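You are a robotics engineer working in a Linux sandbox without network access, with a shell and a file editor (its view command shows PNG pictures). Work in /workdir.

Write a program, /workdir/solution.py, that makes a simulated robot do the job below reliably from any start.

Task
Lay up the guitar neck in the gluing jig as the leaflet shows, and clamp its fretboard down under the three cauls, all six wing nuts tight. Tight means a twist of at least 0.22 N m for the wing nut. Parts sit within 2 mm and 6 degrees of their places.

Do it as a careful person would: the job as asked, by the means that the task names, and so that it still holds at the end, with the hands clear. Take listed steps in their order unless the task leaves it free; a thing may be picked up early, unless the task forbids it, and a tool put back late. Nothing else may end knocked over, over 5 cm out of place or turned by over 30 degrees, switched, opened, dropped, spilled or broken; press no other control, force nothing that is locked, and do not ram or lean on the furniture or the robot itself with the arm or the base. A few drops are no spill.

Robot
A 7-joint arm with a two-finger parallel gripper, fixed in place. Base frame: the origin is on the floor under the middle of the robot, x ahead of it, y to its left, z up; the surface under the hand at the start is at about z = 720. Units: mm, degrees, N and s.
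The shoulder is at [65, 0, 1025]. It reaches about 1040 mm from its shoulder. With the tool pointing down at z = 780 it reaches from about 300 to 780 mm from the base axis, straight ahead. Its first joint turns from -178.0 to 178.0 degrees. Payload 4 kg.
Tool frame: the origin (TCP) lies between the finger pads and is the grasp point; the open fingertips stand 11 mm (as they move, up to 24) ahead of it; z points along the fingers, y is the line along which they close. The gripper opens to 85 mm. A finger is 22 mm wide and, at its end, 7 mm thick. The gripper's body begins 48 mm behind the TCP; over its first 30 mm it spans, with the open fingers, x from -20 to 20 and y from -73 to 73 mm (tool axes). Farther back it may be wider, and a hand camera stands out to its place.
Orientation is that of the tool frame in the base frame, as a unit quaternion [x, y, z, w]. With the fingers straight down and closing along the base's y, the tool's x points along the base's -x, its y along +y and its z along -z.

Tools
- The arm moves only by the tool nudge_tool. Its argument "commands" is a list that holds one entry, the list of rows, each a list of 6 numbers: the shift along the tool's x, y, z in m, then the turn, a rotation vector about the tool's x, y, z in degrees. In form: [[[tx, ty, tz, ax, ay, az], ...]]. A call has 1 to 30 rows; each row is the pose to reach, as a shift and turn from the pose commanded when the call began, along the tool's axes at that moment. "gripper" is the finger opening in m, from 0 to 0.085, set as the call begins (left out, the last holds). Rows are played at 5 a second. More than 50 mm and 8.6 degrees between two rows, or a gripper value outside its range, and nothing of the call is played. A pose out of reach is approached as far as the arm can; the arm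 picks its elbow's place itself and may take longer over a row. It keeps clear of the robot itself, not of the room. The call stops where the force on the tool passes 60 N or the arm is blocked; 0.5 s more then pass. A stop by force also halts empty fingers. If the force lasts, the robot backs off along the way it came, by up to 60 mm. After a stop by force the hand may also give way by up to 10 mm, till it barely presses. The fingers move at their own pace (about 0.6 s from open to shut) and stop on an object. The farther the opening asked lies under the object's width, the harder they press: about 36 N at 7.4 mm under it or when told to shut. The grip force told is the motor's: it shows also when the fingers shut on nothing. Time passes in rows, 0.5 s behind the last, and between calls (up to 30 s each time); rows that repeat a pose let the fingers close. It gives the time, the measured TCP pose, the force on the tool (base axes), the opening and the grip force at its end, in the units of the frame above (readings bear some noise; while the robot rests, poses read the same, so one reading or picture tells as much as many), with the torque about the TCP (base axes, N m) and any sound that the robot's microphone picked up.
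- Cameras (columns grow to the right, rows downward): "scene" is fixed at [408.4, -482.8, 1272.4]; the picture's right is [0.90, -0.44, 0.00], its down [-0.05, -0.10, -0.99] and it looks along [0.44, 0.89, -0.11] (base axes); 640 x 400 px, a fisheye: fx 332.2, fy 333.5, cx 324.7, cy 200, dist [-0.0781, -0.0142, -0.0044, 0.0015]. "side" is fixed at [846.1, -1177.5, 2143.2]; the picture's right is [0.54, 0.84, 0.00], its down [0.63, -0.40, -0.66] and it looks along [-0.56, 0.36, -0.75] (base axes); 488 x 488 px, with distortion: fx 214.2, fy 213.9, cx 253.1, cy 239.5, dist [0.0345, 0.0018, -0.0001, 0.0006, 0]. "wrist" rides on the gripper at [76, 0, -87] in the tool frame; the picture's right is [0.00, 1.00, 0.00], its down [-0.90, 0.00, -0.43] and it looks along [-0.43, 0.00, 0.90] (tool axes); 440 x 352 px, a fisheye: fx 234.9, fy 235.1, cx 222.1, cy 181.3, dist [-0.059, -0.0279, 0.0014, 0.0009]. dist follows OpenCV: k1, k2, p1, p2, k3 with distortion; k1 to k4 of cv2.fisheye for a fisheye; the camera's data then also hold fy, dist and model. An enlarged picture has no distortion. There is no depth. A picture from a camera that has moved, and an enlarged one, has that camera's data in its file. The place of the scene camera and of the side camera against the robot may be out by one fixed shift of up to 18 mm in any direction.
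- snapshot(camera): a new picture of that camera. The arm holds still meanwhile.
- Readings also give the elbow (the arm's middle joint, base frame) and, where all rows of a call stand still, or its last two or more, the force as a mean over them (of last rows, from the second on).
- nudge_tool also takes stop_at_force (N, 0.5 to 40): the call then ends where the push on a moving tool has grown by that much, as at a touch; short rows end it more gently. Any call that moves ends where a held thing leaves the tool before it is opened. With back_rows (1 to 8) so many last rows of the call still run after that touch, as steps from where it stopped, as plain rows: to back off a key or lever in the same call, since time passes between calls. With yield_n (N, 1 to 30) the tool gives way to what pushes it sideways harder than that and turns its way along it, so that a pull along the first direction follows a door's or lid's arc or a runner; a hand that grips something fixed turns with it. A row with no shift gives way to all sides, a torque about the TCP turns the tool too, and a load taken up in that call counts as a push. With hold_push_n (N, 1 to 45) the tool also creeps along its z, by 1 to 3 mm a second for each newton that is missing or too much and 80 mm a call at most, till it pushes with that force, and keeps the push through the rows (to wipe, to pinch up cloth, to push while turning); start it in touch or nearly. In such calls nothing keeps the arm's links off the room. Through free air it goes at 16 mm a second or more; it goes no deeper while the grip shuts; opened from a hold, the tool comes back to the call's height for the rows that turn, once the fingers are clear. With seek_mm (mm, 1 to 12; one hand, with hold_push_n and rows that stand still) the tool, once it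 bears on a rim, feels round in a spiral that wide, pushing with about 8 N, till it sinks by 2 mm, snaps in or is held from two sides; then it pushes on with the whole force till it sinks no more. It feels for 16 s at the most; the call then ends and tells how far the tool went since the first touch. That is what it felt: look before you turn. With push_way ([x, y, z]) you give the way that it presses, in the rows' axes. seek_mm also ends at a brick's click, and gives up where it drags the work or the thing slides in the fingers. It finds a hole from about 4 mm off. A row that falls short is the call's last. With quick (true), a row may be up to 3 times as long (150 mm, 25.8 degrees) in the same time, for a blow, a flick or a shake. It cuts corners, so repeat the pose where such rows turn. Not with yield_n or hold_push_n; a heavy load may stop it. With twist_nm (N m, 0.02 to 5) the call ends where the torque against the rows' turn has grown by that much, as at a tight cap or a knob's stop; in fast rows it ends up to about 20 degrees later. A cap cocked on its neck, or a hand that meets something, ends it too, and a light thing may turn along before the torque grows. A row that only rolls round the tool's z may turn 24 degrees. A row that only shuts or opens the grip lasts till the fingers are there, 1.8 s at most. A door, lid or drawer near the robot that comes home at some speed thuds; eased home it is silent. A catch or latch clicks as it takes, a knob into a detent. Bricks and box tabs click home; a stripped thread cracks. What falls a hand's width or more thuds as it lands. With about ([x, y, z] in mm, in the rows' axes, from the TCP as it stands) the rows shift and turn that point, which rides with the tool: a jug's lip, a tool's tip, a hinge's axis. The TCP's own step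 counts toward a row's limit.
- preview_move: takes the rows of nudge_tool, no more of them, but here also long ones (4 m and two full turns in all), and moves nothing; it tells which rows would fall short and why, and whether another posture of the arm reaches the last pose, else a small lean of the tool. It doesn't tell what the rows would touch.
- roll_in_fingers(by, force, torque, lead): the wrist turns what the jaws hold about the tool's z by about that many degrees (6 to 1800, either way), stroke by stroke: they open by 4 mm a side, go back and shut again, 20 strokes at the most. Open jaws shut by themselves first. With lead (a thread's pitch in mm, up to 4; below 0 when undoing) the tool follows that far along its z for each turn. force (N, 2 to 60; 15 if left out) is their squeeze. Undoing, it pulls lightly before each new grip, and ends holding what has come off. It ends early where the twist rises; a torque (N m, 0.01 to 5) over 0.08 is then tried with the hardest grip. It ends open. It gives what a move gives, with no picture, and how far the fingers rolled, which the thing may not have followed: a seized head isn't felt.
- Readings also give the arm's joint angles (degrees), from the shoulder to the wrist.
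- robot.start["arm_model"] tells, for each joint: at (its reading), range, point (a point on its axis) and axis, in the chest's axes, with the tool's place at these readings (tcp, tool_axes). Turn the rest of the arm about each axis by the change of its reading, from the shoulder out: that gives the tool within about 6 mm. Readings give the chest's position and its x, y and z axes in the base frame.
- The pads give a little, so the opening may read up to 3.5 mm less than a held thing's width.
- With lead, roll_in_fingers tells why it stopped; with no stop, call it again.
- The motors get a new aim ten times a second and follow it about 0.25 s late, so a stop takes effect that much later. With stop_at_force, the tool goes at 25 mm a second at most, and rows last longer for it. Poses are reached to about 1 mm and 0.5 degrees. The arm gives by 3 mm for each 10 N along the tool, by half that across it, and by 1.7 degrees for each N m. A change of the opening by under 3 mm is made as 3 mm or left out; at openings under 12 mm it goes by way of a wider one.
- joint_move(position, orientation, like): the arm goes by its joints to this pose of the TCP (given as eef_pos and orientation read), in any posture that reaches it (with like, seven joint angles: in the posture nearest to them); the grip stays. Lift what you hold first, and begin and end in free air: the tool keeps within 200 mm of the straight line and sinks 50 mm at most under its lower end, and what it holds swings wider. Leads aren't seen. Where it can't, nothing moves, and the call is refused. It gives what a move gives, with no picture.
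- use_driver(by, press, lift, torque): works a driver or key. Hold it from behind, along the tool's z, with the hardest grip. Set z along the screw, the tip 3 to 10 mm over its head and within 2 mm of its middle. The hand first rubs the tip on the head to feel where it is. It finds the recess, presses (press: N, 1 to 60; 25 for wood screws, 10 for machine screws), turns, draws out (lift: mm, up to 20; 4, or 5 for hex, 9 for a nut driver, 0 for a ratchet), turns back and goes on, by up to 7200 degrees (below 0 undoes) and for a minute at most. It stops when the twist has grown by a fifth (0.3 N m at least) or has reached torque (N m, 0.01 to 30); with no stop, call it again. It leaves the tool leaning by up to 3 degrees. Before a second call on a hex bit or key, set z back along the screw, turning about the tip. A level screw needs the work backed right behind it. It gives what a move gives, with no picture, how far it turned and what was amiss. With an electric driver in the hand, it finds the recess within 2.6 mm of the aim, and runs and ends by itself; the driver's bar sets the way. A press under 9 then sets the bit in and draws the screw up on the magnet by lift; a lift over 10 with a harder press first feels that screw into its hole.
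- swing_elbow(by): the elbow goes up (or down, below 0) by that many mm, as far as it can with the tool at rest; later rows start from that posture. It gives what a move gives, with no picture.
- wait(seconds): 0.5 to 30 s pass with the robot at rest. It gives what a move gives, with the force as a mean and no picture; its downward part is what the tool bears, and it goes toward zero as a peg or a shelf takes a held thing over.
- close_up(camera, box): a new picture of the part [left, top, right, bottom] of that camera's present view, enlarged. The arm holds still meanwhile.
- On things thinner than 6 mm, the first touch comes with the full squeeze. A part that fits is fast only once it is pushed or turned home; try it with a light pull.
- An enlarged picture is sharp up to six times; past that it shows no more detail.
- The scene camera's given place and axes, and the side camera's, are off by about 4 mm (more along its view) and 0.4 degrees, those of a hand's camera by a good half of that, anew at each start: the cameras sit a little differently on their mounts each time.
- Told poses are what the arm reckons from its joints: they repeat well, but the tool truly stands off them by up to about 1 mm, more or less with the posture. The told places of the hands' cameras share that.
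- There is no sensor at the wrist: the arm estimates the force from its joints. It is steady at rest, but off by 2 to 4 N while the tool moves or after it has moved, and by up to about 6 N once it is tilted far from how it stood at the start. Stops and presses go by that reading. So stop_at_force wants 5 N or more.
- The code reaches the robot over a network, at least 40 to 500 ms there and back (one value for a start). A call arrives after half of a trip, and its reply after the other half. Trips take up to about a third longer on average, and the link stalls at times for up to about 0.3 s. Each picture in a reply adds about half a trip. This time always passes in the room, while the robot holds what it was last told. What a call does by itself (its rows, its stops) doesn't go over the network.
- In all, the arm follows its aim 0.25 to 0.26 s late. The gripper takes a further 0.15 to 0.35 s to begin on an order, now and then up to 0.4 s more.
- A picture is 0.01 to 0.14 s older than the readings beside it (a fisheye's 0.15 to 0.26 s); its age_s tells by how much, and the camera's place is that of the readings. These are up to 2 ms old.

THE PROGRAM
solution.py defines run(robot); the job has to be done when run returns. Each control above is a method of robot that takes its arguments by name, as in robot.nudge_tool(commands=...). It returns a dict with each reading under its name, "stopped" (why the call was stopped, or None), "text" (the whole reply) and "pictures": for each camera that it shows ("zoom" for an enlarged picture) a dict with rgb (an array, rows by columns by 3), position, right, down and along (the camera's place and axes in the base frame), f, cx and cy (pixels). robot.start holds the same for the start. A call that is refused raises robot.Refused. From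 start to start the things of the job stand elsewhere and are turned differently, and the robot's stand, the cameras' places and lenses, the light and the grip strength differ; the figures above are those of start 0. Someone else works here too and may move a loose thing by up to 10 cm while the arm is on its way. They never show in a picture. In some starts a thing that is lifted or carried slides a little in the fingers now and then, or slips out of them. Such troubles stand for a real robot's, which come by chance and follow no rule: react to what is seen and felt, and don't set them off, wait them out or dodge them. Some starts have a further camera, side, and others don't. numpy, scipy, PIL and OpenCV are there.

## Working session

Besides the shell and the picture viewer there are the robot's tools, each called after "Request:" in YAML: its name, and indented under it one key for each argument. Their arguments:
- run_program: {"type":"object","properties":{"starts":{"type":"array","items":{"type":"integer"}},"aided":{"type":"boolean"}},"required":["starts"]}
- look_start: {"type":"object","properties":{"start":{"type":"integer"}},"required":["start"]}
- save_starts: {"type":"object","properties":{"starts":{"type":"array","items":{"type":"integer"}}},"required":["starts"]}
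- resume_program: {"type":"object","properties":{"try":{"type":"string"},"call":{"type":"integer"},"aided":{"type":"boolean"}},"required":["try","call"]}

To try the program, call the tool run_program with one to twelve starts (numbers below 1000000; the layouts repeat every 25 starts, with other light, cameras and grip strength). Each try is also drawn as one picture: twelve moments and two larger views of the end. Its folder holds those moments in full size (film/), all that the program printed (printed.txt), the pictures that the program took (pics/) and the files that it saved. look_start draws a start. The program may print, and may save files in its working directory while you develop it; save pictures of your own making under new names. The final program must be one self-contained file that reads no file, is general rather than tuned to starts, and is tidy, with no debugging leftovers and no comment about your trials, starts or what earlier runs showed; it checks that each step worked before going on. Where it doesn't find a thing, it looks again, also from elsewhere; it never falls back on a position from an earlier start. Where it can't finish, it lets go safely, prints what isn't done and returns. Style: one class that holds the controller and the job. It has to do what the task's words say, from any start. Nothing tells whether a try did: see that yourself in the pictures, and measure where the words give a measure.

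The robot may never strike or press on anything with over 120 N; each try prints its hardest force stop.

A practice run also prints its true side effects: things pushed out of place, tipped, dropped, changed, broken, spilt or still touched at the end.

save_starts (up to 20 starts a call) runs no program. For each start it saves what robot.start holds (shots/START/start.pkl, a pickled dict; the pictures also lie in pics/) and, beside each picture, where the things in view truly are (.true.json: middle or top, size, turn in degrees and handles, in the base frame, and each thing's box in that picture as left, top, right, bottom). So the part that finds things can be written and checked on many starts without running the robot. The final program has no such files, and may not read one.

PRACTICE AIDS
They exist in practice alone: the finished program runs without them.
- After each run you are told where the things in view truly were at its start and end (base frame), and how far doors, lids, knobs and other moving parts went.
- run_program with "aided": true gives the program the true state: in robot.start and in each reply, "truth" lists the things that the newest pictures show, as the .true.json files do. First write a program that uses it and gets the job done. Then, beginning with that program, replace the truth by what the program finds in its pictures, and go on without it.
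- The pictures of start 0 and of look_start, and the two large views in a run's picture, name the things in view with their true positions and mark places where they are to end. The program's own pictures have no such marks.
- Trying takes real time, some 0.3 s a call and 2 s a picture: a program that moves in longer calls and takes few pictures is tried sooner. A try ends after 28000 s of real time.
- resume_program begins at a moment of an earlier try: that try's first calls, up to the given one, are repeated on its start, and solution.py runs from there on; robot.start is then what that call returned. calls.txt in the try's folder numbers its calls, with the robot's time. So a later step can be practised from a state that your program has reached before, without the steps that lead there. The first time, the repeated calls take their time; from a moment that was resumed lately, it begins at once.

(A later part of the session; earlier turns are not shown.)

```bash
cd /workdir && sed -n 1,620p solution.py
```

```text
"""Lays up a guitar neck in its gluing jig and clamps the fretboard under three cauls.

Lengths are in mm, angles in degrees, poses are 4 x 4 matrices. The jig's frame has its origin on
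the bench between the middle studs, x toward the heel, y toward the leaflet and z up. Once the jig
is found, all poses are in that frame.
"""
from functools import lru_cache, partial
from itertools import product
from types import SimpleNamespace

import cv2
import numpy as np
from scipy import ndimage
from scipy.spatial.transform import Rotation

BENCH_Z = 720.0
TRAVEL_Z = 135.0
ATTEMPTS = 8

# The jig.
BASE_TOP, NECK_TOP, HEAD_TOP, BOARD_TOP, CAUL_TOP, STUD_TOP = 16.0, 40.0, 41.0, 46.0, 65.0, 80.0
BASE_X, BASE_Y = (-405.5, 250.0), 61.0
NECK_X = (-221.35, 236.85)
CAUL_X, STUD_Y = (-170.0, 0.0, 170.0), 47.0
STUDS = [(x, y) for x in CAUL_X for y in (-STUD_Y, STUD_Y)]
HEADSTOCK = [(-228.9, 22.6), (-247.3, 24.2), (-274.7, 34.7), (-370.9, 38.7), (-381.6, 20.4), (-387.2, 0.0)]

# The wing nuts: the height of a nut's foot where the thread begins, the fingers' opening astride its wings,
# and the twists in N m at which running down and tightening end.
THREAD_TOP, PITCH, FORK, ROLL_LIMIT = 72.4, 1.25, 19.0, 135.0
RUNNING_TWIST, TIGHT_TWIST = 0.35, 0.6

RACK_TOP, RACK_TEETH = 13.0, ((-177.0, -172.5), (-156.5, -138.5), (-122.5, -104.5), (-87.5, -82.0))
BENCH = (-675.0, 423.0, -290.0, 300.0)
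LEAFLET = (-310.0, 250.0, 85.0)
CABINET_X = -665.0
MAP_CORNER, MAP_SIZE = np.array([-900.0, -500.0]), (900, 1500)
MARGINS, MARGIN_COSTS = (6, 4, 2, 1), np.array([0, 0.25, 1, 2.5])

# Colours, as the logarithm of red, green and blue over the bench's.
COLOURS = {'bench': (0.0, 0.0, 0.0), 'teal': (-0.3, 0.17, 0.24), 'cream': (0.35, 0.2, 0.13),
           'brown': (-0.11, -0.37, -0.56)}


def move(x=0.0, y=0.0, z=0.0):
    pose = np.eye(4)
    pose[:3, 3] = x, y, z
    return pose


def turn(x=0.0, y=0.0, z=0.0):
    """The pose that turns by a rotation vector."""
    pose = np.eye(4)
    pose[:3, :3] = cv2.Rodrigues(np.radians([x, y, z]))[0]
    return pose


def from_step(step):
    return move(*step[:3]) @ turn(*step[3:])


def to_step(pose):
    return np.r_[pose[:3, 3], Rotation.from_matrix(pose[:3, :3]).as_rotvec(degrees=True)]


def inverse(pose):
    return np.linalg.inv(pose)


def apply(pose, points):
    return np.asarray(points, float) @ pose[:3, :3].T + pose[:3, 3]


def heading(vector):
    return np.degrees(np.arctan2(vector[1], vector[0]))


def wrap(angle, period=360.0):
    return (angle + period / 2) % period - period / 2


def tool_pose(place, side, lean=0.0):
    """Fingers down at a place, the camera on the given side and the fingers leaning toward it."""
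    return move(*place) @ turn(z=side) @ turn(x=180) @ turn(y=lean)


def path(start, goal, pace=45.0):
    """Evenly spaced poses from a start to a goal, each within one row of the last."""
    shift, swing = goal[:3, 3] - start[:3, 3], to_step(inverse(start) @ goal)[3:]
    count = int(np.ceil(max(np.linalg.norm(shift) / pace, np.linalg.norm(swing) / 8, 1) - 0.03))
    return [move(*shift * share) @ start @ turn(*swing * share) for share in np.arange(1, count + 1) / count]


def apart(pose, other):
    """The distance and the angle between two poses."""
    return np.linalg.norm(to_step(inverse(pose) @ other).reshape(2, 3), axis=1)


def tip_length(opening):
    """How far the fingertips stand ahead of the TCP."""
    return 11 + 0.95 * (np.sqrt(57.15 ** 2 - (opening / 2 - 4.9) ** 2) - 43.04)


def to_pixels(picture, points):
    """The pixels at which points in the camera's own axes show."""
    depth = np.maximum(points[..., 2:], 1e-3)
    flat = points[..., :2] / depth
    if 'dist' in picture:
        radius = np.linalg.norm(flat, axis=-1, keepdims=True) + 1e-9
        angle = np.arctan(radius)
        bent = angle * (1 + sum(k * angle ** (2 * i + 2) for i, k in enumerate(picture['dist'])))
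        flat = np.where(angle < 1.0, flat * bent / radius, 1e3)
    return flat * [picture['f'], picture.get('fy', picture['f'])] + [picture['cx'], picture['cy']]


def sample(image, pixels):
    """An image's values at an array of pixels; NaN outside it."""
    pixels = np.clip(pixels, -1e3, 1e4).astype(np.float32)
    return cv2.remap(image, pixels, None, cv2.INTER_LINEAR, borderValue=[np.nan] * 4)


def grid(xs, ys, z=0.0):
    x, y = np.meshgrid(xs, ys)
    return np.stack([x, y, np.full(x.shape, z)], axis=-1)


def filled(outlines, shape):
    """A mask of the convex hulls of some sets of pixels."""
    mask = np.zeros(shape, np.uint8)
    for pixels in outlines:
        cv2.fillConvexPoly(mask, cv2.convexHull(np.round(np.clip(pixels, -2e4, 2e4) * 16).astype(np.int32)), 1, shift=4)
    return mask > 0


def washed_out(picture):
    """The share of a picture that is close to full brightness."""
    return (picture['rgb'].max(axis=-1) > 235).mean()


def camera_pose(picture):
    pose = move(*picture['position'])
    pose[:3, :3] = Rotation.from_matrix(np.c_[picture['right'], picture['down'], picture['along']]).as_matrix()
    return pose


def prism(outline, bottom, top):
    return np.array([(x, y, z) for z in (bottom, top) for x, y in outline], float)


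def rectangle(x0, x1, y0, y1):
    return [(x0, y0), (x1, y0), (x1, y1), (x0, y1)]


def circle(x, y, radius, corners=16):
    angles = np.arange(corners) * 2 * np.pi / corners
    return list(zip(x + radius * np.cos(angles), y + radius * np.sin(angles)))


def marks(chain, z=None, spacing=2.0, closed=True):
    """Points along a chain of corners, each with a second one just ahead. The inside is on the left."""
    corners = np.array([(x, y, z) for x, y in chain]) if z is not None else chain
    pairs = []
    for a, b in zip(corners, np.roll(corners, -1, axis=0)[:len(corners) - (not closed)]):
        length = np.linalg.norm(b - a) + 1e-9
        count = int(np.ceil(length / spacing))
        points = a + (b - a) * (np.arange(count)[:, None] + 0.5) / count
        pairs.append(np.stack([points, points + (b - a) / length * 0.1], axis=1))
    return np.concatenate(pairs)


def neck_rim():
    head, heel = NECK_X
    return [(x, sign * (26.7 + 0.0132 * x)) for x, sign in ((head, -1), (heel, -1), (heel, 1), (head, 1))]


def neck_marks():
    """The edges of the bare neck's bright top."""
    half = [(-214.65, 5.05), (-193.85, 5.05), (-193.85, 3.43), (208.05, 3.43)]
    chains = [neck_rim(), half + [(x, -y) for x, y in half[::-1]]]
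    chains += [rectangle(-180.9, 200.85, y - 2.73, y + 2.73)[::-1] for y in (-14, 14)]
    pairs = np.concatenate([marks(chain, NECK_TOP, 1.0) for chain in chains])
    across = abs(pairs[:, 1, 1] - pairs[:, 0, 1]) > 0.05
    return pairs[across | (np.arange(len(pairs)) % 6 == 0)]


def hand_slices(opening):
    """A finger's cross-sections from its tip back: z, half width, inner and outer y."""
    tip, inner = tip_length(opening), opening / 2
    return [(tip - back, half, inner, inner + thick) for back, half, thick in
            ((0, 11, 7.5), (14, 11, 7.5), (24, 14, 16), (43, 16, 31), (62, 20, 32))]


def block(length, width, bottom, top):
    return prism(rectangle(-length / 2, length / 2, -width / 2, width / 2), bottom, top)


def wing_nut_pieces():
    outline = [(6.3, 9.0), (7.0, 1.75), (13.0, 4.3), (18.6, 11.7), (18.9, 16.9), (15.4, 20.0), (10.1, 17.0)]
    wings = [np.array([(x, sign * y, z) for x in (-1.5, 1.5) for y, z in outline]) for sign in (-1, 1)]
    return [prism(circle(0, 0, 7.25), 0, 9)] + wings


def kind(name, count, pieces, rests, bite, offsets=(0,), faces=False):
    """A sort of part: its convex pieces, and the turns in which it may lie.

    The fingers close along its y, at one of the offsets from its middle, with their tips as far under
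    its top as the bite. Where faces is set, pictures show the upper face better than the whole outline.
    """
    corners = np.vstack(pieces)
    skin = np.vstack([marks(ring, spacing=1.0)[:, 0] for piece in pieces for ring in np.split(piece, 2)])
    size = np.ptp(corners, axis=0)
    return SimpleNamespace(name=name, count=count, pieces=pieces, corners=corners, skin=skin, size=size,
                           middle=corners.min(axis=0) + size / 2, rests=[turn(*rest) for rest in rests],
                           long=size[0] > 200, bite=bite, offsets=offsets, faces=faces)


ROD = kind('truss rod', 1, [block(402, 6.2, 0, 9)], [(0, 0, 0), (90, 0, 0)], 6.0, (-20, -35, -50, 0, 25, 45))
STRIP = kind('carbon strip', 2, [block(380, 4.9, 0, 9)], [(0, 0, 0), (90, 0, 0)], 6.0, (0, -20, 20, -38, 38, -60, 60),
             faces=True)
BOARD = kind('fretboard', 1, [prism([(-229, -22), (229, -28), (229, 28), (-229, 22)], 0, 6)], [(0, 0, 0)], 4.8,
             (12, 20, 28, 40, -36, -50))
BONE = kind('bone nut', 1, [block(44, 6, 0, 12)], [(0, 0, 0), (90, 0, 0)], 5.0, (0, -4, 4, -8, 8, -11, 11, -13, 13),
            faces=True)
CAUL = kind('caul', 3, [block(118, 22, 3, 19), block(64, 22, 0, 3)], [(roll, 0, 0) for roll in (0, 90, -90, 180)], 11.0,
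            (0, -10, 10, -25, 25, -40, 40), faces=True)
NUT = kind('wing nut', 6, wing_nut_pieces(), [(0, 90, 0), (0, 118, 0), (0, 0, 0)], 13.0, (0, -4, 4, -8, 8))
WING_TIPS, ON_WING_TIPS = (0, 0, 14), NUT.rests[1]
KINDS = (BOARD, ROD, STRIP, CAUL, NUT, BONE)


def ramp(values, low, high):
    return np.clip((values - low) / (high - low), 0, 1)


def band(values, low, start, end, high):
    """1 from a start to an end, falling to 0 at a low and a high."""
    return ramp(values, low, start) * ramp(-values, -high, -end)


def likeness(sort, light, red, yellow):
    """How much pixels look like a part, from their brightness, red over green and green over blue."""
    if sort is ROD:
        return ramp(-yellow, 0.14, 0.48)
    if sort is STRIP:
        grey = band(red, -0.05, 0.0, 0.18, 0.26) * band(yellow, -0.35, -0.24, -0.04, 0.03)
        return ramp(red - yellow, 0.04, 0.16) * grey * ramp(-light, -0.25, 0.15)
    if sort is BOARD:
        return ramp(red, 0.06, 0.28) * ramp(-yellow, -0.17, -0.08)
    if sort is BONE:
        return ramp(light + red, 0.03, 0.42) * ramp(-yellow, -0.14, -0.04) * band(red, -0.1, 0.02, 0.35, 0.5)
    if sort is CAUL:
        warm = ramp(np.minimum(red + yellow / 2, 4 * red + 0.15), 0.03, 0.22)
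        return ramp(light + red, -0.1, 0.35) * warm * ramp(-yellow, -0.5, -0.35)
    return ramp(yellow, 0.2, 0.5)


def shown_pieces(sort, pose):
    """The pieces whose outline a picture from above shows."""
    if not sort.faces:
        return sort.pieces
    axis = abs(pose[2, :3]).argmax()
    up = np.eye(3)[axis] * np.sign(pose[2, axis])
    faces = [piece[piece @ up > (sort.corners @ up).max() - 4] for piece in sort.pieces]
    return [face for face in faces if len(face)]


def silhouette(pieces, view, pose):
    """Marks round the outline of convex pieces that stand at a pose before the camera."""
    pixels = [to_pixels(view.picture, apply(pose, piece)).astype(np.float32) for piece in pieces]
    orders = [cv2.convexHull(corners, clockwise=True, returnPoints=False).ravel() for corners in pixels]
    spacing = 1.0 if np.ptp(pieces[0], axis=0).max() < 60 else 2.0
    outline = []
    for index, (piece, order) in enumerate(zip(pieces, orders)):
        pairs = marks(piece[order], spacing=spacing)
        for other in range(len(pieces)):
            if other != index:
                hull = pixels[other][orders[other]]
                places = to_pixels(view.picture, apply(pose, pairs[:, 0]))
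                pairs = pairs[np.array([cv2.pointPolygonTest(hull, tuple(place), True) < -2 for place in places], bool)]
        outline.append(pairs)
    return np.concatenate(outline)


def resting(sort, rest, x, y, yaw, floor):
    """The pose of a part that lies with its middle over a place."""
    pose = turn(z=yaw) @ rest @ move(*-sort.middle)
    return move(x, y, floor - apply(pose, sort.corners)[:, 2].min()) @ pose


def centre(part):
    return apply(part.pose, part.kind.middle)


def bottom(part):
    return apply(part.pose, part.kind.corners)[:, 2].min()


def top_of(part):
    return apply(part.pose, part.kind.corners)[:, 2].max()


def upright(part):
    return part.pose[2, 2] > 0.9


def rolled(nut):
    return abs(nut.pose[2, 1]) > 0.14 and not upright(nut)


def level_axes(part):
    """Axes in a part's middle with z up, and x along a bar or y along a wing nut's wings."""
    yaw = heading(part.pose[:3, 1]) - 90 if part.kind is NUT else heading(part.pose[:3, 0])
    return move(*centre(part)) @ turn(z=yaw)


def ring_template(mask, gap, width, yaw=None):
    """A filter that gives the mean inside a mask less the mean in a ring round it.

    With the yaw of an oblong mask, the ring's two short ends count as much as its long sides.
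    """
    distance = ndimage.distance_transform_edt(~mask)
    zones = [(distance > gap) & (distance <= gap + width)]
    if yaw is not None:
        span = np.arange(len(mask)) - len(mask) // 2
        across = abs(apply(turn(z=-yaw), grid(span, span))[..., 1])
        ends = across <= across[mask].max()
        zones = [zones[0] & ends, zones[0] & ~ends]
    return (mask / mask.sum() - np.mean([zone / zone.sum() for zone in zones], axis=0)).astype(np.float32)


def covers(part, points, margin):
    """Which points lie within a part's outline from above, widened by a margin."""
    axes = level_axes(part)
    extent = abs(apply(inverse(axes) @ part.pose, part.kind.corners)[:, :2]).max(axis=0)
    return (abs(apply(inverse(axes), points)[..., :2]) < extent + margin).all(axis=-1)


def on_jig(points):
    return (points[..., 0] > BASE_X[0]) & (points[..., 0] < BASE_X[1]) & (abs(points[..., 1]) < BASE_Y)


def on_bench(points, margin):
    """Which points lie over the bench, widened by a margin, but not over the leaflet."""
    x, y = points[..., 0], points[..., 1]
    leaflet = (y > LEAFLET[2]) & (x > LEAFLET[0]) & (x < LEAFLET[1])
    return (x > BENCH[0] - margin) & (x < BENCH[1] + margin) & (y > BENCH[2] - margin) & (y < BENCH[3]) & ~leaflet


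def fixtures():
    """The outlines and heights of what is fixed on the bench."""
    shapes = [(rectangle(*BASE_X, -BASE_Y, BASE_Y), BASE_TOP), (rectangle(-336, -315, -BASE_Y, BASE_Y), 44),
              (HEADSTOCK + [(x, -y) for x, y in HEADSTOCK[::-1]], HEAD_TOP), (neck_rim(), NECK_TOP),
              (rectangle(-438.7, -346.3, -240.7, -112.7), 2), (rectangle(-900, CABINET_X, -250, 400), 300)]
    shapes += [(circle(x, y, 4), STUD_TOP) for x, y in STUDS]
    shapes += [(circle(x, y, radius), top) for x in (-424.6, -360) for y in (-128, -177, -226.6)
               for radius, top in ((7, 4), (3, 8))]
    shapes += [(rectangle(x - 8, x + 8, -252, -82), 8) for x in (-225.5, 75)] + [(rectangle(-225.5, 75, -227, -213), 3)]
    shapes += [(rectangle(x - 8, x + 8, *tooth), RACK_TOP) for x in (-225.5, 75) for tooth in RACK_TEETH]
    return shapes + [(rectangle(*LEAFLET[:2], LEAFLET[2] + back, 400), 15 + 1.4 * back) for back in range(0, 200, 10)]


def height_map(parts):
    """The height of the fixtures and of some parts, for each square millimetre of the bench."""
    shapes = fixtures()
    for corners in (apply(part.pose, piece) for part in parts for piece in part.kind.pieces):
        shapes.append((cv2.convexHull(corners[:, :2].astype(np.float32))[:, 0], corners[:, 2].max()))
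    heights = np.zeros(MAP_SIZE, np.float32)
    for outline, top in sorted(shapes, key=lambda shape: shape[1]):
        cv2.fillPoly(heights, [np.round((outline - MAP_CORNER) * 16).astype(np.int32)], float(top), shift=4)
    return heights


def height_at(heights, points):
    cells = np.clip(np.round(points[..., :2] - MAP_CORNER).astype(int), 0, np.subtract(MAP_SIZE[::-1], 1))
    return heights[..., cells[..., 1], cells[..., 0]]


def seated(part, heights):
    """The pose in which a part would rest on what is under it. A bar or a caul may slope."""
    sort, axes, pose = part.kind, level_axes(part), part.pose
    rest = max(sort.rests, key=lambda rest: rest[2, :3] @ pose[2, :3])
    if sort.long or sort is CAUL:
        along = np.arange(3, sort.size[0] - 2) - sort.size[0] / 2
        profile = height_at(heights, apply(axes, grid(along, np.array([-0.2, 0.2]) * sort.size[1]))).max(axis=0)
        slopes = np.linspace(-1, 1, 501) * (0.25 if sort.long else 0.6)
        levels = (profile - slopes[:, None] * along).max(axis=1)
        slope = turn(y=-heading((1, slopes[levels.argmin()])))
        return move(z=levels.min() - axes[2, 3]) @ axes @ slope @ resting(sort, rest, 0, 0, 0, 0)
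    if sort is not NUT or upright(part):
        pose = axes @ rest @ move(*-sort.middle)
    skin = apply(pose, sort.skin)
    return move(z=np.percentile(height_at(heights, skin) - skin[:, 2], 99.5)) @ pose


def widened(heights):
    """A height map for each margin, with everything on it wider by that margin."""
    return np.array([cv2.dilate(heights, cv2.getStructuringElement(cv2.MORPH_ELLIPSE, (2 * margin + 1,) * 2))
                     for margin in MARGINS])


@lru_cache(maxsize=None)
def hand_points(narrow, wide):
    """Points on the hand's outside, while its fingers go from one opening to another."""
    rings = []
    for opening in (narrow, wide):
        slices = np.array(hand_slices(opening))[::-1]
        for z in slices[-1, 0] - np.r_[0:24:3, 24:70:6]:
            half, inner, outer = (np.interp(z, slices[:, 0], column) for column in slices.T[1:])
            rings += [marks(rectangle(-half, half, sign * inner, sign * outer), z, 3.0) for sign in (-1, 1)]
    reach = min(wide / 2 + 38, 73)
    solids = [(rectangle(-20, 20, -reach, reach), -48, -78), (circle(0, 0, 46), -78, -360),
              (rectangle(58, 93, -16, 16), -79, -120), (rectangle(40, 90, -46, 46), -135, -185),
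              (rectangle(-72, -37, -22, 22), -110, -165)]
    rings += [marks(outline, z, 7.0) for outline, front, back in solids
              for z in np.linspace(front, back, (front - back) // 12 + 2)]
    return np.concatenate(rings)[:, 0]


FINGERTIPS = np.array([(x, y, tip_length(0)) for x in (-11, 11) for y in (-7.5, 7.5)])


def fingertip_pose(place, side, lean):
    """The tool's pose with the lowest part of its shut fingertips at a place."""
    pose = tool_pose((0, 0, 0), side, lean)
    corners = apply(pose, FINGERTIPS)
    return move(*place - corners[corners[:, 2] < corners[:, 2].min() + 0.1].mean(axis=0)) @ pose


def grasp_poses(part, closings):
    """Poses of the hand round a part, with the fingers closing at some angles to the part's y."""
    sort = part.kind
    lying_nut = sort is NUT and not upright(part)
    bite = 30 if lying_nut else 6 if sort is CAUL and not upright(part) else sort.bite
    if sort.long and not upright(part):
        yield from diagonal_grasps(part)
    leans = (0, -10, 10, -20, 20, -30, 30, -40, 40, 50, 60) if sort in (NUT, BONE) else (0, -8, 8, -16, 16, -25, 25)
    for closing, offset in product(closings, sort.offsets):
        axes = level_axes(part) @ turn(z=closing)
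        skin = apply(inverse(axes) @ part.pose, sort.skin)
        middle = offset + (apply(inverse(axes) @ part.pose, WING_TIPS)[0] if lying_nut and not closing else 0)
        between = skin[abs(skin[:, 0] - middle) < 11]
        if not len(between):
            continue
        low, high = between.min(axis=0), between.max(axis=0)
        for side, lean in product((0, 180), leans):
            pose = tool_pose((0, 0, 0), side, lean)
            width = high[1] - low[1]
            tips = apply(pose, [(x, y * width / 2, tip_length(width)) for x in (-11, 11) for y in (-1, 1)])
            x, y, _ = tips.mean(axis=0)
            if lean:
                x = tips[tips[:, 2].argmin(), 0] + np.sign(pose[0, 2]) * np.clip(80 / abs(lean), 1.5, 11)
            depth = max(high[2] - (30 if closing else bite), low[2] + 0.4)
            pose = axes @ move(middle - x, (low[1] + high[1]) / 2 - y, depth - tips[:, 2].min()) @ pose
            cost = abs(lean) / 30 + abs(offset - sort.offsets[0]) / min(sort.size[0], 80) + bool(closing % 90)
            cost += 2 * (lying_nut and not closing and rolled(part))
            yield SimpleNamespace(pose=pose, width=width, cost=cost, closing=closing, offset=offset,
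                                  square=closing in ((0, 90) if sort is BONE else (0,)))


def diagonal_grasps(bar):
    """Poses of the hand, rolled to one side, that pinch a flat-lying bar by two opposite edges."""
    width = np.linalg.norm(bar.kind.size[1:])
    for offset, side, roll in product(bar.kind.offsets[:3], (0, 180), (-45, 45, -40, 40, -35, 35)):
        pose = level_axes(bar) @ tool_pose((offset, 0, 0), side) @ turn(x=roll) @ move(z=5.5 - tip_length(width))
        cost = (50 - abs(roll)) / 8 + abs(offset) / 80
        yield SimpleNamespace(pose=pose, width=width, cost=cost, closing=0, offset=offset, square=True)


def pinch(part, pose, width):
    """How the pads of a hand at a pose meet a part: its width between them, and how far within their
    rims it touches. That depth is 0 where the two touches do not face each other."""
    skin = apply(inverse(pose) @ part.pose, part.kind.skin)
    within = np.minimum(11 - abs(skin[:, 0]), tip_length(width) - skin[:, 2])
    if (within > 1).sum() < 4:
        return width, 0.0
    low, high = skin[within > 0, 1].min(), skin[within > 0, 1].max()
    sides = [(abs(skin[:, 1] - y) < 1) & (within > 0.8) for y in (low, high)]
    if not all(side.any() for side in sides) or abs(low + high) > 4 or high - low < 4:
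        return width, 0.0
    skew = np.linalg.norm(skin[sides[0], None, ::2] - skin[sides[1], ::2], axis=-1).min()
    return high - low, min(within[side].max() for side in sides) * (skew < 0.37 * (high - low))


def fork_play(opening):
    """How far fingers astride a wing nut turn before they meet its wings."""
    return heading((11, opening / 2)) - 7.5


def search(spacing, reach, yaw=0.0):
    """Offsets in x, y and yaw round an aim, the nearest first."""
    steps = range(-4, 5)
    offsets = [(spacing * (i + j / 2), spacing * j * 0.866, yaw * k)
               for i, j, k in product(steps, steps, (0, -1, 1) if yaw else (0,))]
    distance = [np.linalg.norm([x, y, spacing * 1.2 * bool(turned)]) for x, y, turned in offsets]
    return [offsets[index] for index in np.argsort(distance, kind='stable') if distance[index] <= reach]


class Trouble(Exception):
    """A step did not work and has to be tried afresh."""


class NeckJob:
    """The controller and the job."""

    def __init__(self, robot):
        self.robot = robot
        model = robot.start['arm_model']
        joints = np.array(model['point'])
        self.shoulder = joints[1] + robot.start['chest position']
        self.links = np.linalg.norm([joints[3] - joints[1], joints[5] - joints[3], model['tcp'] - joints[5]], axis=1)
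        self.frame = move(z=BENCH_Z)
        self.mount_error = np.eye(4)
        self.lens = robot.start['pictures']['wrist']
        self.note(robot.start)
        self.mount = inverse(self.measured) @ camera_pose(self.lens)
        self.reset_aim()
        self.bench_colour = None
        self.parts, self.doubtful, self.failed = [], [], []
        self.surveyed, self.astray = False, False
        self.held = None

    # ------------------------------------------------------------------ moving

    @property
    def tool(self):
        return inverse(self.frame) @ self.measured

    @property
    def aim(self):
        return inverse(self.frame) @ self.commanded

    def note(self, reply):
        self.reply = reply
        self.measured = move(*reply['eef_pos'])
        self.measured[:3, :3] = Rotation.from_quat(reply['orientation']).as_matrix()
        self.gap = reply['finger_gap']

    def reset_aim(self):
        self.commanded = self.measured.copy()
        self.aim_doubt = np.diag([0.6] * 3 + [0.25] * 3) ** 2

    def play(self, poses, touching=False, **options):
        """Plays up to 30 poses as rows. Tells whether the call was stopped."""
        start = inverse(self.aim)
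        rows = [list(to_step(start @ pose) * ([0.001] * 3 + [1] * 3)) for pose in poses]
        self.note(self.robot.nudge_tool(commands=[rows], **options))
        if self.reply['stopped']:
            self.reset_aim()
            if self.held and 'left the tool' in self.reply['stopped']:
                lost, self.held = self.held.part, None
                raise Trouble(f'the {lost.kind.name} slipped out of the fingers')
        else:
            self.follow_aim(start @ poses[-1], touching)
        return bool(self.reply['stopped'])

    def follow_aim(self, step, touching):
        """Rows count from the commanded pose, which is never told: a Kalman filter keeps track of it."""
        self.commanded = self.commanded @ step
        back = step[:3, :3].T
        carry = np.kron(np.eye(2), back)
        carry[:3, 3:] = back @ np.cross(step[:3, 3], np.eye(3)) * np.pi / 180
        length = np.linalg.norm(step[:3, 3])
        self.aim_doubt = carry @ self.aim_doubt @ carry.T + np.diag([0.05 + length / 1000] * 3 + [0.02] * 3) ** 2
        if touching:
            return
        if (apart(self.commanded, self.measured) > (8, 3)).any():
            self.reset_aim()
            return
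        miss = to_step(inverse(self.commanded) @ self.measured)
        noise = np.diag([0.3 + length / 400] * 3 + [0.12 + length / 2000] * 3) ** 2
        gain = self.aim_doubt @ np.linalg.inv(self.aim_doubt + noise)
        self.commanded = self.commanded @ from_step(gain @ miss)
        self.aim_doubt = self.aim_doubt - gain @ self.aim_doubt

    def posture(self, pose):
        """The arm at a pose, with its elbow up.

        Gives its stretch, the upper arm's lean, the forearm's heading and pitch, and the wrist's swivel, bend and roll.
        """
        tool = self.frame @ pose
        upper, fore, hand = self.links
        wrist = tool[:3, 3] - hand * tool[:3, 2] - self.shoulder
        stretch = np.linalg.norm(wrist)
        droop = np.arccos(np.clip((stretch ** 2 + fore ** 2 - upper ** 2) / (2 * stretch * fore), -1, 1))
        rise = np.arcsin(wrist[2] / stretch)
        lean, pitch = 90 - np.degrees(rise + np.arcsin(fore * np.sin(droop) / upper)), np.degrees(droop - rise)
        x, y, z = ((turn(z=heading(wrist)) @ turn(y=pitch)).T @ tool)[:3, :3].T
        hinge = np.array([0, -z[2], z[1]])
        return np.array([stretch, lean, heading(wrist), pitch,
                         heading(hinge[1:]), np.degrees(np.arccos(z[0])), heading((-hinge @ y, hinge @ x))])

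    def strain(self, pose):
        """Near 0 for an easy pose, over 1 for one that the arm should not be sent to."""
        stretch, lean, _, _, swivel, bend, roll = self.posture(pose)
        return max((stretch - 600) / (sum(self.links[:2]) - 612), (380 - stretch) / 80, (24 - lean) / 12,
                   (abs(swivel) - 40) / 80, (bend - 90) / 22, (48 - bend) / 28, (abs(roll) - 100) / 58, 0)

    def outward(self, place):
        """The direction from the shoulder to a place."""
        return heading(np.array(place[:2]) - apply(inverse(self.frame), self.shoulder)[:2])

    def way(self, start, goal, pace):
        """Poses along the straight line to a goal, over which the wrist's joints turn evenly."""
        first, last = (self.posture(pose)[2:] for pose in (start, goal))
        last[0] = first[0] + wrap(last[0] - first[0])

        def between(share):
            side, pitch, swivel, bend, roll = first + (last - first) * share
            forearm = inverse(self.frame) @ turn(z=side) @ turn(y=pitch)
            pose = forearm @ turn(x=swivel) @ turn(y=bend + 90) @ turn(z=180 - roll)
            pose[:3, 3] = (start + (goal - start) * share)[:3, 3]
            return pose

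        probes = [between(share) for share in np.linspace(0, 1, 7)]
        count = int(6 * max((apart(a, b) / (pace, 7.9)).max() for a, b in zip(probes, probes[1:]))) + 1
        return [between(share) for share in np.linspace(0, 1, count + 1)]

    def run_rows(self, poses, **options):
        """Plays any number of poses. Tells whether a call was stopped."""
        for first in range(0, len(poses), 30):
```

```bash
cd /workdir && sed -n 620,1020p solution.py
```

```text
        for first in range(0, len(poses), 30):
            chunk = poses[first:first + 30]
            joint = path(self.aim, chunk[0])[:-1] if first else []
            if joint and self.play(joint, **options) or self.play(chunk, **options):
                return True
        return False

    def line(self, goal, pace=45.0, rest=1, **options):
        """Moves straight to a goal. Tells whether the move was stopped."""
        return self.run_rows(path(self.aim, goal, pace) + [goal] * rest, **options)

    def safe_lifts(self, poses):
        """How far the hand has to be raised at some poses to be safely over everything, and its part too."""
        heights = height_map([part for part in self.parts if not self.held or part is not self.held.part])
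        heights = np.maximum(heights, cv2.dilate(np.clip(heights, 16, 100), np.ones((41, 41))))
        points = hand_points(0, 85)
        if self.held:
            width = round(self.held.width)
            points = np.vstack([hand_points(width, width), apply(self.held.grip, self.held.part.kind.skin)])
        return np.array([max((height_at(heights, swept) + 10 - swept[:, 2]).max(), 0)
                         for swept in (apply(pose, points) for pose in poses)])

    def route(self, goal):
        """Poses that lead to a goal over everything on the bench. A part is carried low, so that it cannot fall far."""
        pace, stops = 26.0 if self.held else 45.0, []
        if (apart(self.aim, move(z=self.aim[2, 3] - goal[2, 3]) @ goal) > (15, 10)).any():
            stops = self.way(self.aim, goal, pace)
            heights = np.array([pose[2, 3] for pose in stops])
            levels = np.maximum(heights + self.safe_lifts(stops), 0 if self.held else TRAVEL_Z)
            levels = np.maximum(levels, ndimage.maximum_filter1d(np.where(levels > heights, levels, 0), 3))
            stops = [move(z=lift) @ pose for pose, lift in zip(stops, levels - heights)]
        return [pose for a, b in zip([self.aim] + stops, stops + [goal]) for pose in path(a, b, pace)] + [goal]

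    def failure(self, pose, reason):
        """Notes a pose of the hand that has not worked, so that the next try chooses another."""
        self.failed.append(pose)
        return Trouble(reason)

    def has_failed(self, pose):
        """Whether the fingertips have already failed at about this place, turned about this way."""
        return any(np.linalg.norm(apply(pose - other, (0, 0, 20))[:2]) < 6 and pose[:3, 1] @ other[:3, 1] > 0.97
                   for other in self.failed)

    def travel(self, goal, **options):
        """Goes to a goal through free air. A move that ends early without having met anything is taken up once more."""
        self.unwind()
        stopped = self.run_rows(self.route(goal), **options)
        if stopped and np.linalg.norm(self.reply['wrist_force']) < 8 and 'force' not in self.reply['stopped']:
            if 'body' in self.reply['stopped']:
                self.swing_ahead()
            stopped = self.run_rows(self.route(goal), **options)
        if stopped:
            raise self.failure(goal, 'the arm was stopped on its way')
        if abs(self.reply['joint angles'][2]) > 40:
            self.note(self.robot.swing_elbow(by=200))
        for _ in range(3):
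            if (apart(self.tool, goal) > (1.5, 0.7)).any():
                self.line(goal, rest=2)
        if (apart(self.tool, goal) > (4, 2)).any():
            raise self.failure(goal, 'the arm did not reach its goal')

    def swing_ahead(self):
        """Swings a raised arm toward the robot's front, away from the mast at its side."""
        if self.tool[2, 3] > TRAVEL_Z - 25:
            pivot = inverse(self.frame) @ move(*self.shoulder)
            self.line(pivot @ turn(z=-12 * np.sign(self.measured[1, 3])) @ inverse(pivot) @ self.aim)

    def lookout(self, side):
        """A pose high over the bench, in a direction from the shoulder."""
        x, y, _ = apply(inverse(self.frame), self.shoulder) + apply(turn(z=side), (510, 0, 0))
        return tool_pose((x, y, 340), side, 18)

    def unwind(self):
        """Turns an arm back that is twisted or flipped over, for it would soon meet the ends of its joints."""
        _, shoulder, twist, _, _, wrist, _ = self.reply['joint angles']
        if (min(shoulder, wrist) < 0 or abs(twist) > 60) and not self.held:
            self.line(move(z=max(220 - self.aim[2, 3], 0)) @ self.aim)
            pose = self.lookout(self.outward(self.tool[:3, 3]))
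            _, lean, side, pitch, _, bend, _ = self.posture(pose)
            pose = self.frame @ pose
            self.note(self.robot.joint_move(position=list(pose[:3, 3]),
                                            orientation=list(Rotation.from_matrix(pose[:3, :3]).as_quat()),
                                            like=[side, lean, 0, 90 + pitch - lean, 0, bend, 0]))
            self.reset_aim()

    def set_fingers(self, opening):
        self.play([self.aim], touching=True, gripper=opening / 1000)

    # ------------------------------------------------------------------ taking pictures

    def camera(self, view):
        return inverse(self.frame) @ view.told @ self.mount_error

    def pixels(self, view, points):
        return to_pixels(view.picture, apply(inverse(self.camera(view)), points))

    def shoot(self, target=None, size=None):
        """A wrist picture: the whole one, or an enlarged square round a target, taken again if it is washed out."""
        if target is None:
            picture = self.robot.snapshot(camera='wrist')['pictures']['wrist']
        else:
            seen = apply(inverse(self.tool @ self.mount @ self.mount_error), target)
            height, width = self.lens['rgb'].shape[:2]
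            half = np.clip(self.lens['f'] * size / 2 / np.linalg.norm(seen), 37, height / 2 - 1)
            middle = np.clip(to_pixels(self.lens, seen), half, [width - half, height - half])
            box = [int(edge) for edge in np.r_[middle - half, middle + half]]
            pictures = []
            while len(pictures) < 4 and all(washed_out(picture) > 0.25 for picture in pictures):
                pictures.append(self.robot.close_up(camera='wrist', box=box)['pictures']['zoom'])
            picture = min(pictures, key=washed_out)
        return self.as_view(picture)

    def as_view(self, picture):
        smooth = cv2.GaussianBlur(picture['rgb'].astype(np.float32), (0, 0), 0.8)
        view = SimpleNamespace(picture=picture, told=camera_pose(picture), log=np.log(smooth + 8))
        view.hidden = self.hidden(view, self.gap)
        return view

    def view_pose(self, target, distance, side, lean=0.0, slant=0.0):
        """The tool's pose with the camera at a distance from a target, its view slanting toward its side."""
        pose = tool_pose((0, 0, 0), side, lean)
        eye = target - distance * tool_pose((0, 0, 0), side, slant)[:3, 2]
        return move(*eye - apply(pose, self.mount[:3, 3])) @ pose

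    def look(self, target, size, distance, side=None, lean=10.0, slant=0.0):
        """Looks down at a square round a target, more from the side where the arm's reach asks for it."""
        target = np.array(target, float)
        out = self.outward(target)
        side = out if side is None else side
        poses = [self.view_pose(target, distance, out + wrap(side - out) * share, lean + more + extra, slant + more)
                 for more in (0, 8, 16, 24, 32, -10, -20) for share in (1, 0.7, 0.4, 0) for extra in (0, 15)]
        lifts = self.safe_lifts(poses)
        poses = [move(z=lift) @ pose for pose, lift in zip(poses, lifts)]
        strains = [self.strain(pose) + self.has_failed(pose) for pose in poses]
        costs = np.maximum(strains, 0.85) + np.maximum(lifts - 25, 0) / 200
        self.travel(poses[costs.argmin()], gripper=0.085)
        return self.shoot(target, size)

    # ------------------------------------------------------------------ fitting shapes to pictures

    def hidden(self, view, opening):
        """The pixels of a picture that the fingers may cover."""
        finger = np.array([(x * (half + 1.5), y, z + 1.5) for z, half, inner, outer in hand_slices(opening)
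                           for x in (-1, 1) for y in (inner - 1.5, outer + 1.5)])
        return filled([to_pixels(view.picture, apply(inverse(self.mount @ self.mount_error), finger * [1, sign, 1]))
                       for sign in (-1, 1)], view.log.shape[:2])

    def edges_near(self, view, image, pairs, reach):
        """Where an image falls off most steeply across each mark (in camera axes), within a reach in mm."""
        pixels = to_pixels(view.picture, pairs)
        along = pixels[:, 1] - pixels[:, 0]
        normals = along[:, ::-1] * [-1, 1] / (np.linalg.norm(along, axis=1, keepdims=True) + 1e-9)
        scale = view.picture['f'] / np.maximum(pairs[:, 0, 2], 1)
        offsets = (reach * scale + 4)[:, None] * np.linspace(-1, 1, 49)
        places = pixels[:, :1] + normals[:, None] * offsets[..., None]
        lift = normals[:, None] * 1.2
        fall = sample(image, places - lift) - sample(image, places + lift)
        seen = np.isfinite(fall[:, 16:33]).all(axis=1)
        fall = np.nan_to_num(fall)
        rows = np.arange(len(fall))
        best = (fall * np.exp(-np.linspace(-1, 1, 49) ** 2))[:, 1:-1].argmax(axis=1) + 1
        before, peak, after = (fall[rows, best + shift] for shift in (-1, 0, 1))
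        between = np.clip((after - before) / np.maximum(4 * peak - 2 * before - 2 * after, 1e-6), -1, 1)
        offset = offsets[rows, best] + between * (offsets[:, 1] - offsets[:, 0])
        return SimpleNamespace(points=pixels[:, 0] + normals * offset[:, None], normals=normals, scale=scale,
                               seen=seen, weight=seen * np.clip(peak / 0.12, 0, 1) ** 2)

    def fit(self, sights, place, doubt, reaches, spent=0.0):
        """Fits a shape's edges to pictures.

        A sight is a view, an image that is high inside the shape, and a function that gives the shape's
        marks for its pose before the camera. place(change, view) is that pose; doubt is how large each
        number of the change, with what earlier fits have spent of it, may be. A further number, the last,
        takes up how far blur swells the shape. Gives the change and the share of marks that lie on an edge.
        """
        change, spent, share = np.zeros(len(doubt) + 1), np.r_[np.zeros(len(doubt)) + spent, 0], 0.0
        doubt = np.r_[doubt, 0.5]
        for reach in reaches:
            found = []
            for view, image, outline in sights:
                pose = place(change[:-1], view)
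                pairs = outline(view, pose)
                if len(pairs):
                    found.append((view, pairs[:, 0], self.edges_near(view, image, apply(pose, pairs), reach)))
            if not found or sum(edges.seen.sum() for _, _, edges in found) < 8:
                return change[:-1], 0.0

            def misses(trial, found=found):
                return np.concatenate([
                    (((to_pixels(view.picture, apply(place(trial[:-1], view), points)) - edges.points)
                      * edges.normals).sum(axis=1) + trial[-1]) / edges.scale for view, points, edges in found])

            weight = np.concatenate([edges.weight for _, _, edges in found])
            trust = np.concatenate([edges.weight / max(edges.seen.sum(), 40) for _, _, edges in found]) / 0.02 ** 2
            miss = misses(change)
            slopes = np.stack([(misses(change + step) - miss) / 0.01 for step in np.eye(len(doubt)) * 0.01], axis=1)
            step = np.zeros(len(doubt))
            for spread in (1.0, 0.5, 0.3, 0.3):
                heavy = slopes.T * trust / (1 + ((miss + slopes @ step) / (spread * reach)) ** 2) ** 2
                pull = heavy @ miss + (change + spent) / doubt ** 2
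                step = -np.linalg.solve(heavy @ slopes + np.diag(doubt ** -2), pull)
            change = change + step
            share = (weight * (abs(miss + slopes @ step) < 0.5)).sum() / sum(edges.seen.sum() for _, _, edges in found)
        return change[:-1], share

    def brightness(self, view):
        """A picture's brightness, as a share of its bright parts'."""
        image = np.exp(view.log).mean(axis=-1)
        return np.where(view.hidden, np.nan, image / np.percentile(image, 90)).astype(np.float32)

    def calibrate(self, views, height_doubt):
        """Fits the jig's pose and the error of the camera's mount to pictures of the bare neck."""
        pairs = neck_marks()

        def place(change, view):
            return inverse(view.told @ self.mount_error @ from_step(change[6:])) @ self.frame @ from_step(change[:6])

        sights = [(view, self.brightness(view), lambda *_: pairs) for view in views]
        doubt = [5, 5, height_doubt, 0.02, 0.02, 1, 2.5, 2.5, 5, 0.25, 0.25, 0.25]
        known = np.r_[0, 0, 0, 0, 0, 0, to_step(self.mount_error)]
        change, share = self.fit(sights, place, doubt, [4, 4, 3, 2, 1, 0.6, 0.6], known)
        self.frame = self.frame @ from_step(change[:6])
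        self.mount_error = self.mount_error @ from_step(change[6:])
        return share

    # ------------------------------------------------------------------ finding the jig

    def match_jig(self, view):
        """The jig's best rough pose in a wide picture, and how well it matches."""
        step = 4.0
        corner = self.camera(view)[:2, 3] - 800
        ground = grid(*(corner + np.arange(0, 1600, step)[:, None]).T, 35)
        top = sample(view.log, self.pixels(view, ground))
        teal = cv2.blur(np.nan_to_num(top[..., 1:].min(axis=-1) - top[..., 0]), (7, 7))[::2, ::2]
        anchors = ground[::2, ::2].reshape(-1, 3)[np.argsort(-teal.ravel())[:500], :2]
        along = np.arange(-215, 235, 15.0)
        patches = [('teal', grid([-375, -360, -345, -305, -290, -275], [-24, -8, 8, 24])),
                   ('cream', grid(along, [-20, 0, 20])), ('brown', grid(along, [-44, 44])),
                   ('brown', grid([-398], [-40, -20, 0, 20, 40])),
                   ('bench', grid(np.arange(-390, 250, 30.0), [-78, 78])),
                   ('bench', grid([-440, -425, 270, 285], [-40, -20, 0, 20, 40]))]
        points = np.vstack([patch.reshape(-1, 3) for _, patch in patches]) + [310, 0, 0]
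        wanted = np.vstack([np.tile(COLOURS[name], (patch.size // 3, 1)) for name, patch in patches])
        wanted = wanted - wanted.mean(axis=0)
        wanted -= 0.6 * wanted.mean(axis=-1, keepdims=True)
        best = -1.0, None
        for yaw in range(0, 360, 2):
            seen = sample(top, (apply(turn(z=yaw), points)[:, :2] + anchors[:, None] - corner) / step)
            inside = np.isfinite(seen)
            seen = np.nan_to_num(seen)
            seen = (seen - seen.sum(axis=1, keepdims=True) / (inside.sum(axis=1, keepdims=True) + 1e-6)) * inside
            seen -= 0.6 * seen.mean(axis=-1, keepdims=True)
            spread = np.sqrt((seen ** 2).sum(axis=(1, 2)) * (wanted ** 2).sum() + 1e-9)
            match = (seen * wanted).sum(axis=(1, 2)) / spread
            if match.max() > best[0]:
                best = match.max(), move(*anchors[match.argmax()]) @ turn(z=yaw) @ move(x=310)
        return best

    def find_jig(self):
        """Looks over the bench from high up until the jig shows."""
        start = self.outward(self.tool[:3, 3])
        found = []
        sides = heading(self.frame[0, :2]) + np.arange(-70, 71, 35)
        for side in sorted(sides, key=lambda side: abs(wrap(side - start))):
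            self.travel(self.lookout(side), gripper=0.085)
            found.append(self.match_jig(self.shoot()))
            match, pose = max(found, key=lambda item: item[0])
            if match > 0.75:
                break
        if match < 0.55:
            raise Trouble('the jig was not found')
        self.frame = self.frame @ pose

    def align_jig(self, views):
        """Shifts the jig's pose to where the neck's edges match the pictures best."""
        pairs = neck_marks()[::2]
        inward = (pairs[:, 1] - pairs[:, 0])[:, [1, 0, 2]] * [-15, 15, 0]
        corner = np.array([-290, -80])
        ground = grid(np.arange(600) + corner[0], np.arange(160) + corner[1], NECK_TOP)
        top = self.from_above([view.log.mean(axis=-1) for view in views], views, ground)
        shifts = grid(np.arange(-34, 35), np.arange(-20, 21)).reshape(-1, 1, 3)
        best = -1.0, None
        for yaw in np.arange(-3, 3.1, 0.25):
            inner, outer = (sample(top, (apply(turn(z=yaw), pairs[:, 0] + sign * inward) + shifts)[..., :2] - corner)
                            for sign in (1, -1))
            match = np.nanmean(np.clip(inner - outer, -0.3, 0.3), axis=1)
            if match.max() > best[0]:
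                best = match.max(), move(*shifts[match.argmax(), 0]) @ turn(z=yaw)
        self.frame = self.frame @ best[1]

    def measure_jig(self):
        """Measures the jig's pose and the camera's mount: by pictures from several sides, and by touch."""
        self.align_jig([self.look((x, -10, 10), 310, 330, side=90) for x in (-150, 150)])
        views = []
        for x, side, lean, distance in ((190, 90, 10, 260), (-195, 90, 10, 260), (-195, 180, 0, 170),
                                        (-195, 0, 20, 170), (0, 90, 0, 170), (190, 0, 0, 170), (190, 180, 20, 170)):
            views.append(self.look((x, 0, NECK_TOP), 130, distance, side, lean))
            if len(views) > 1:
                self.calibrate(views, 1.0)
        heights = [self.feel(x, 0, NECK_TOP, 7) for x in (100, -100)]
        self.frame = self.frame @ move(z=np.mean(heights) - NECK_TOP)
        if self.calibrate(views, 0.01) < 0.7 or np.ptp(heights) > 2:
            raise Trouble('the neck does not show where the jig seemed to be')

    # ------------------------------------------------------------------ finding parts

    @property
    def placed(self):
        return [part for part in self.parts if part.placed]

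    def bare_bench(self, view):
        """The pixels of an enlarged picture that look at the bench's top, away from the jig and the leaflet."""
        picture, camera = view.picture, self.camera(view)
        height, width = view.hidden.shape
        rays = grid(np.arange(width) - picture['cx'], np.arange(height) - picture['cy'], picture['f']) / picture['f']
        rays = rays @ camera[:3, :3].T
        ground = camera[:3, 3] - rays * camera[2, 3] / np.minimum(rays[..., 2:], -0.01)
        return on_bench(ground, -8) & ~on_jig(ground) & ~view.hidden

    def tones(self, view):
        """Brightness, red over green and green over blue, each against the bench close by."""
        colour = view.log - self.bench_colour
        bare, field = self.bare_bench(view), np.zeros(3, np.float32)
        for allowed, darkest in ((0.16, -0.6), (0.07, -0.25), (0.05, -0.15)):
            rest = colour - field
            bench = bare & (np.linalg.norm(np.diff(rest), axis=-1) < allowed) & (rest.mean(axis=-1) > darkest)
            if bench.mean() < 0.03:
                break
            field = np.median(colour[bench], axis=0)
            if allowed < 0.1:
                weight = bench[..., None].astype(np.float32)
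                total = cv2.blur(cv2.blur(np.dstack([colour * weight, weight]), (71, 71)), (71, 71))
                field = (total[..., :3] + 0.01 * field) / (total[..., 3:] + 0.01)
        red, green, blue = np.moveaxis(colour - field, -1, 0)
        return (red + green + blue) / 3, red - green, green - blue

    def image_of(self, sort, view):
        """How much each pixel looks like a sort of part; NaN under the fingers. Clipped pixels count as brighter."""
        if not hasattr(view, 'tones'):
            view.tones, view.images = self.tones(view), {}
        if sort.name not in view.images:
            light, red, yellow = view.tones
            clipped = ramp(np.exp(view.log[..., 0]) - 8, 235, 254)
            image = likeness(sort, light + 0.15 * clipped, red, yellow)
            if sort is NUT:
                image = self.with_glints(view, image)
            view.images[sort.name] = np.where(view.hidden, np.nan, image).astype(np.float32)
        return view.images[sort.name]

    def with_glints(self, view, brass):
        """Brass that mirrors a lamp shows nearly white: adds the bright patches close to its yellow."""
        light, red, _ = view.tones
        scale = view.picture['f'] / self.camera(view)[2, 3]
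        near = ndimage.distance_transform_edt(brass < 0.6) < 17 * scale
        glint = near * ramp(light + red, 0.08, 0.2) * ramp(np.exp(view.log[..., 0]), 210, 245)
        return cv2.morphologyEx(np.maximum(brass, glint), cv2.MORPH_CLOSE, np.ones((3, 3)))

    def from_above(self, images, views, ground):
        """Images' values on a grid of places, each from the view that sees it most steeply."""
        top, best = np.zeros(ground.shape[:2], np.float32), np.full(ground.shape[:2], np.inf)
        for image, view in zip(images, views):
            values = sample(image, self.pixels(view, ground))
            slant = np.linalg.norm(ground[..., :2] - self.camera(view)[:2, 3], axis=-1)
            better = np.isfinite(values) & (slant < best)
            top[better], best[better] = values[better], slant[better]
        return top

    def spot(self, sort, views, area, known):
        """Places in an area where a part of this sort may lie, the likeliest first."""
        long = sort.long
        step = 2.0 if long else 1.0
        ground = grid(np.arange(area[0], area[1], step), np.arange(area[2], area[3], step))
        floors = cv2.morphologyEx(height_map(self.placed), cv2.MORPH_OPEN, np.ones((20, 20)))
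        floors = np.where(on_jig(ground), height_at(floors, ground), 8 if long else 0)
        ground[..., 2] = floors + (8 if sort is NUT else sort.size[2] * 0.8)
        top = self.from_above([self.image_of(sort, view) for view in views], views, ground)
        top *= on_bench(ground, 3 if sort is CAUL else 30)
        half = int((np.linalg.norm(sort.size) / 2 + 12) / step)
        options = [(rest, yaw) for rest in sort.rests[:None if sort in (NUT, BONE) else 1] for yaw in
                   np.arange(0, 360 if sort in (BOARD, NUT) else 180, 0.75 if long else 5 if sort is CAUL else 10)]
        best, choice = np.zeros(top.shape, np.float32), np.zeros(top.shape, int)
        for index, (rest, yaw) in enumerate(options):
            pose = resting(sort, rest, 0, 0, yaw, 0)
            outlines = [(apply(pose, piece)[:, :2] / step + half) * 3 for piece in sort.pieces]
            mask = filled(outlines, (6 * half + 1,) * 2)[::3, ::3]
            template = ring_template(mask, 2 / step, 5 / step, yaw if sort in (CAUL, BONE) else None)
            score = cv2.filter2D(top, -1, template, borderType=cv2.BORDER_CONSTANT)
            choice[score > best] = index
            best = np.maximum(best, score)
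        best *= on_bench(ground, 12) * np.where(on_jig(ground), 0.7, 1)
        found = []
        for part in known:
            if part.kind in (sort, CAUL, NUT, BONE) or not on_jig(centre(part)):
                best[covers(part, ground, 7 if sort is STRIP else 2)] = 0
        while best.max() > 0.2 and len(found) < sort.count + 3:
            row, column = np.unravel_index(best.argmax(), best.shape)
            rest, yaw = options[choice[row, column]]
            pose = resting(sort, rest, *ground[row, column, :2], yaw, floors[row, column])
            found.append(SimpleNamespace(kind=sort, pose=pose, placed=False, score=best[row, column]))
            best[covers(found[-1], ground, [sort.size[0] / 2.2 if long else 8, 8])] = 0
        return found
```

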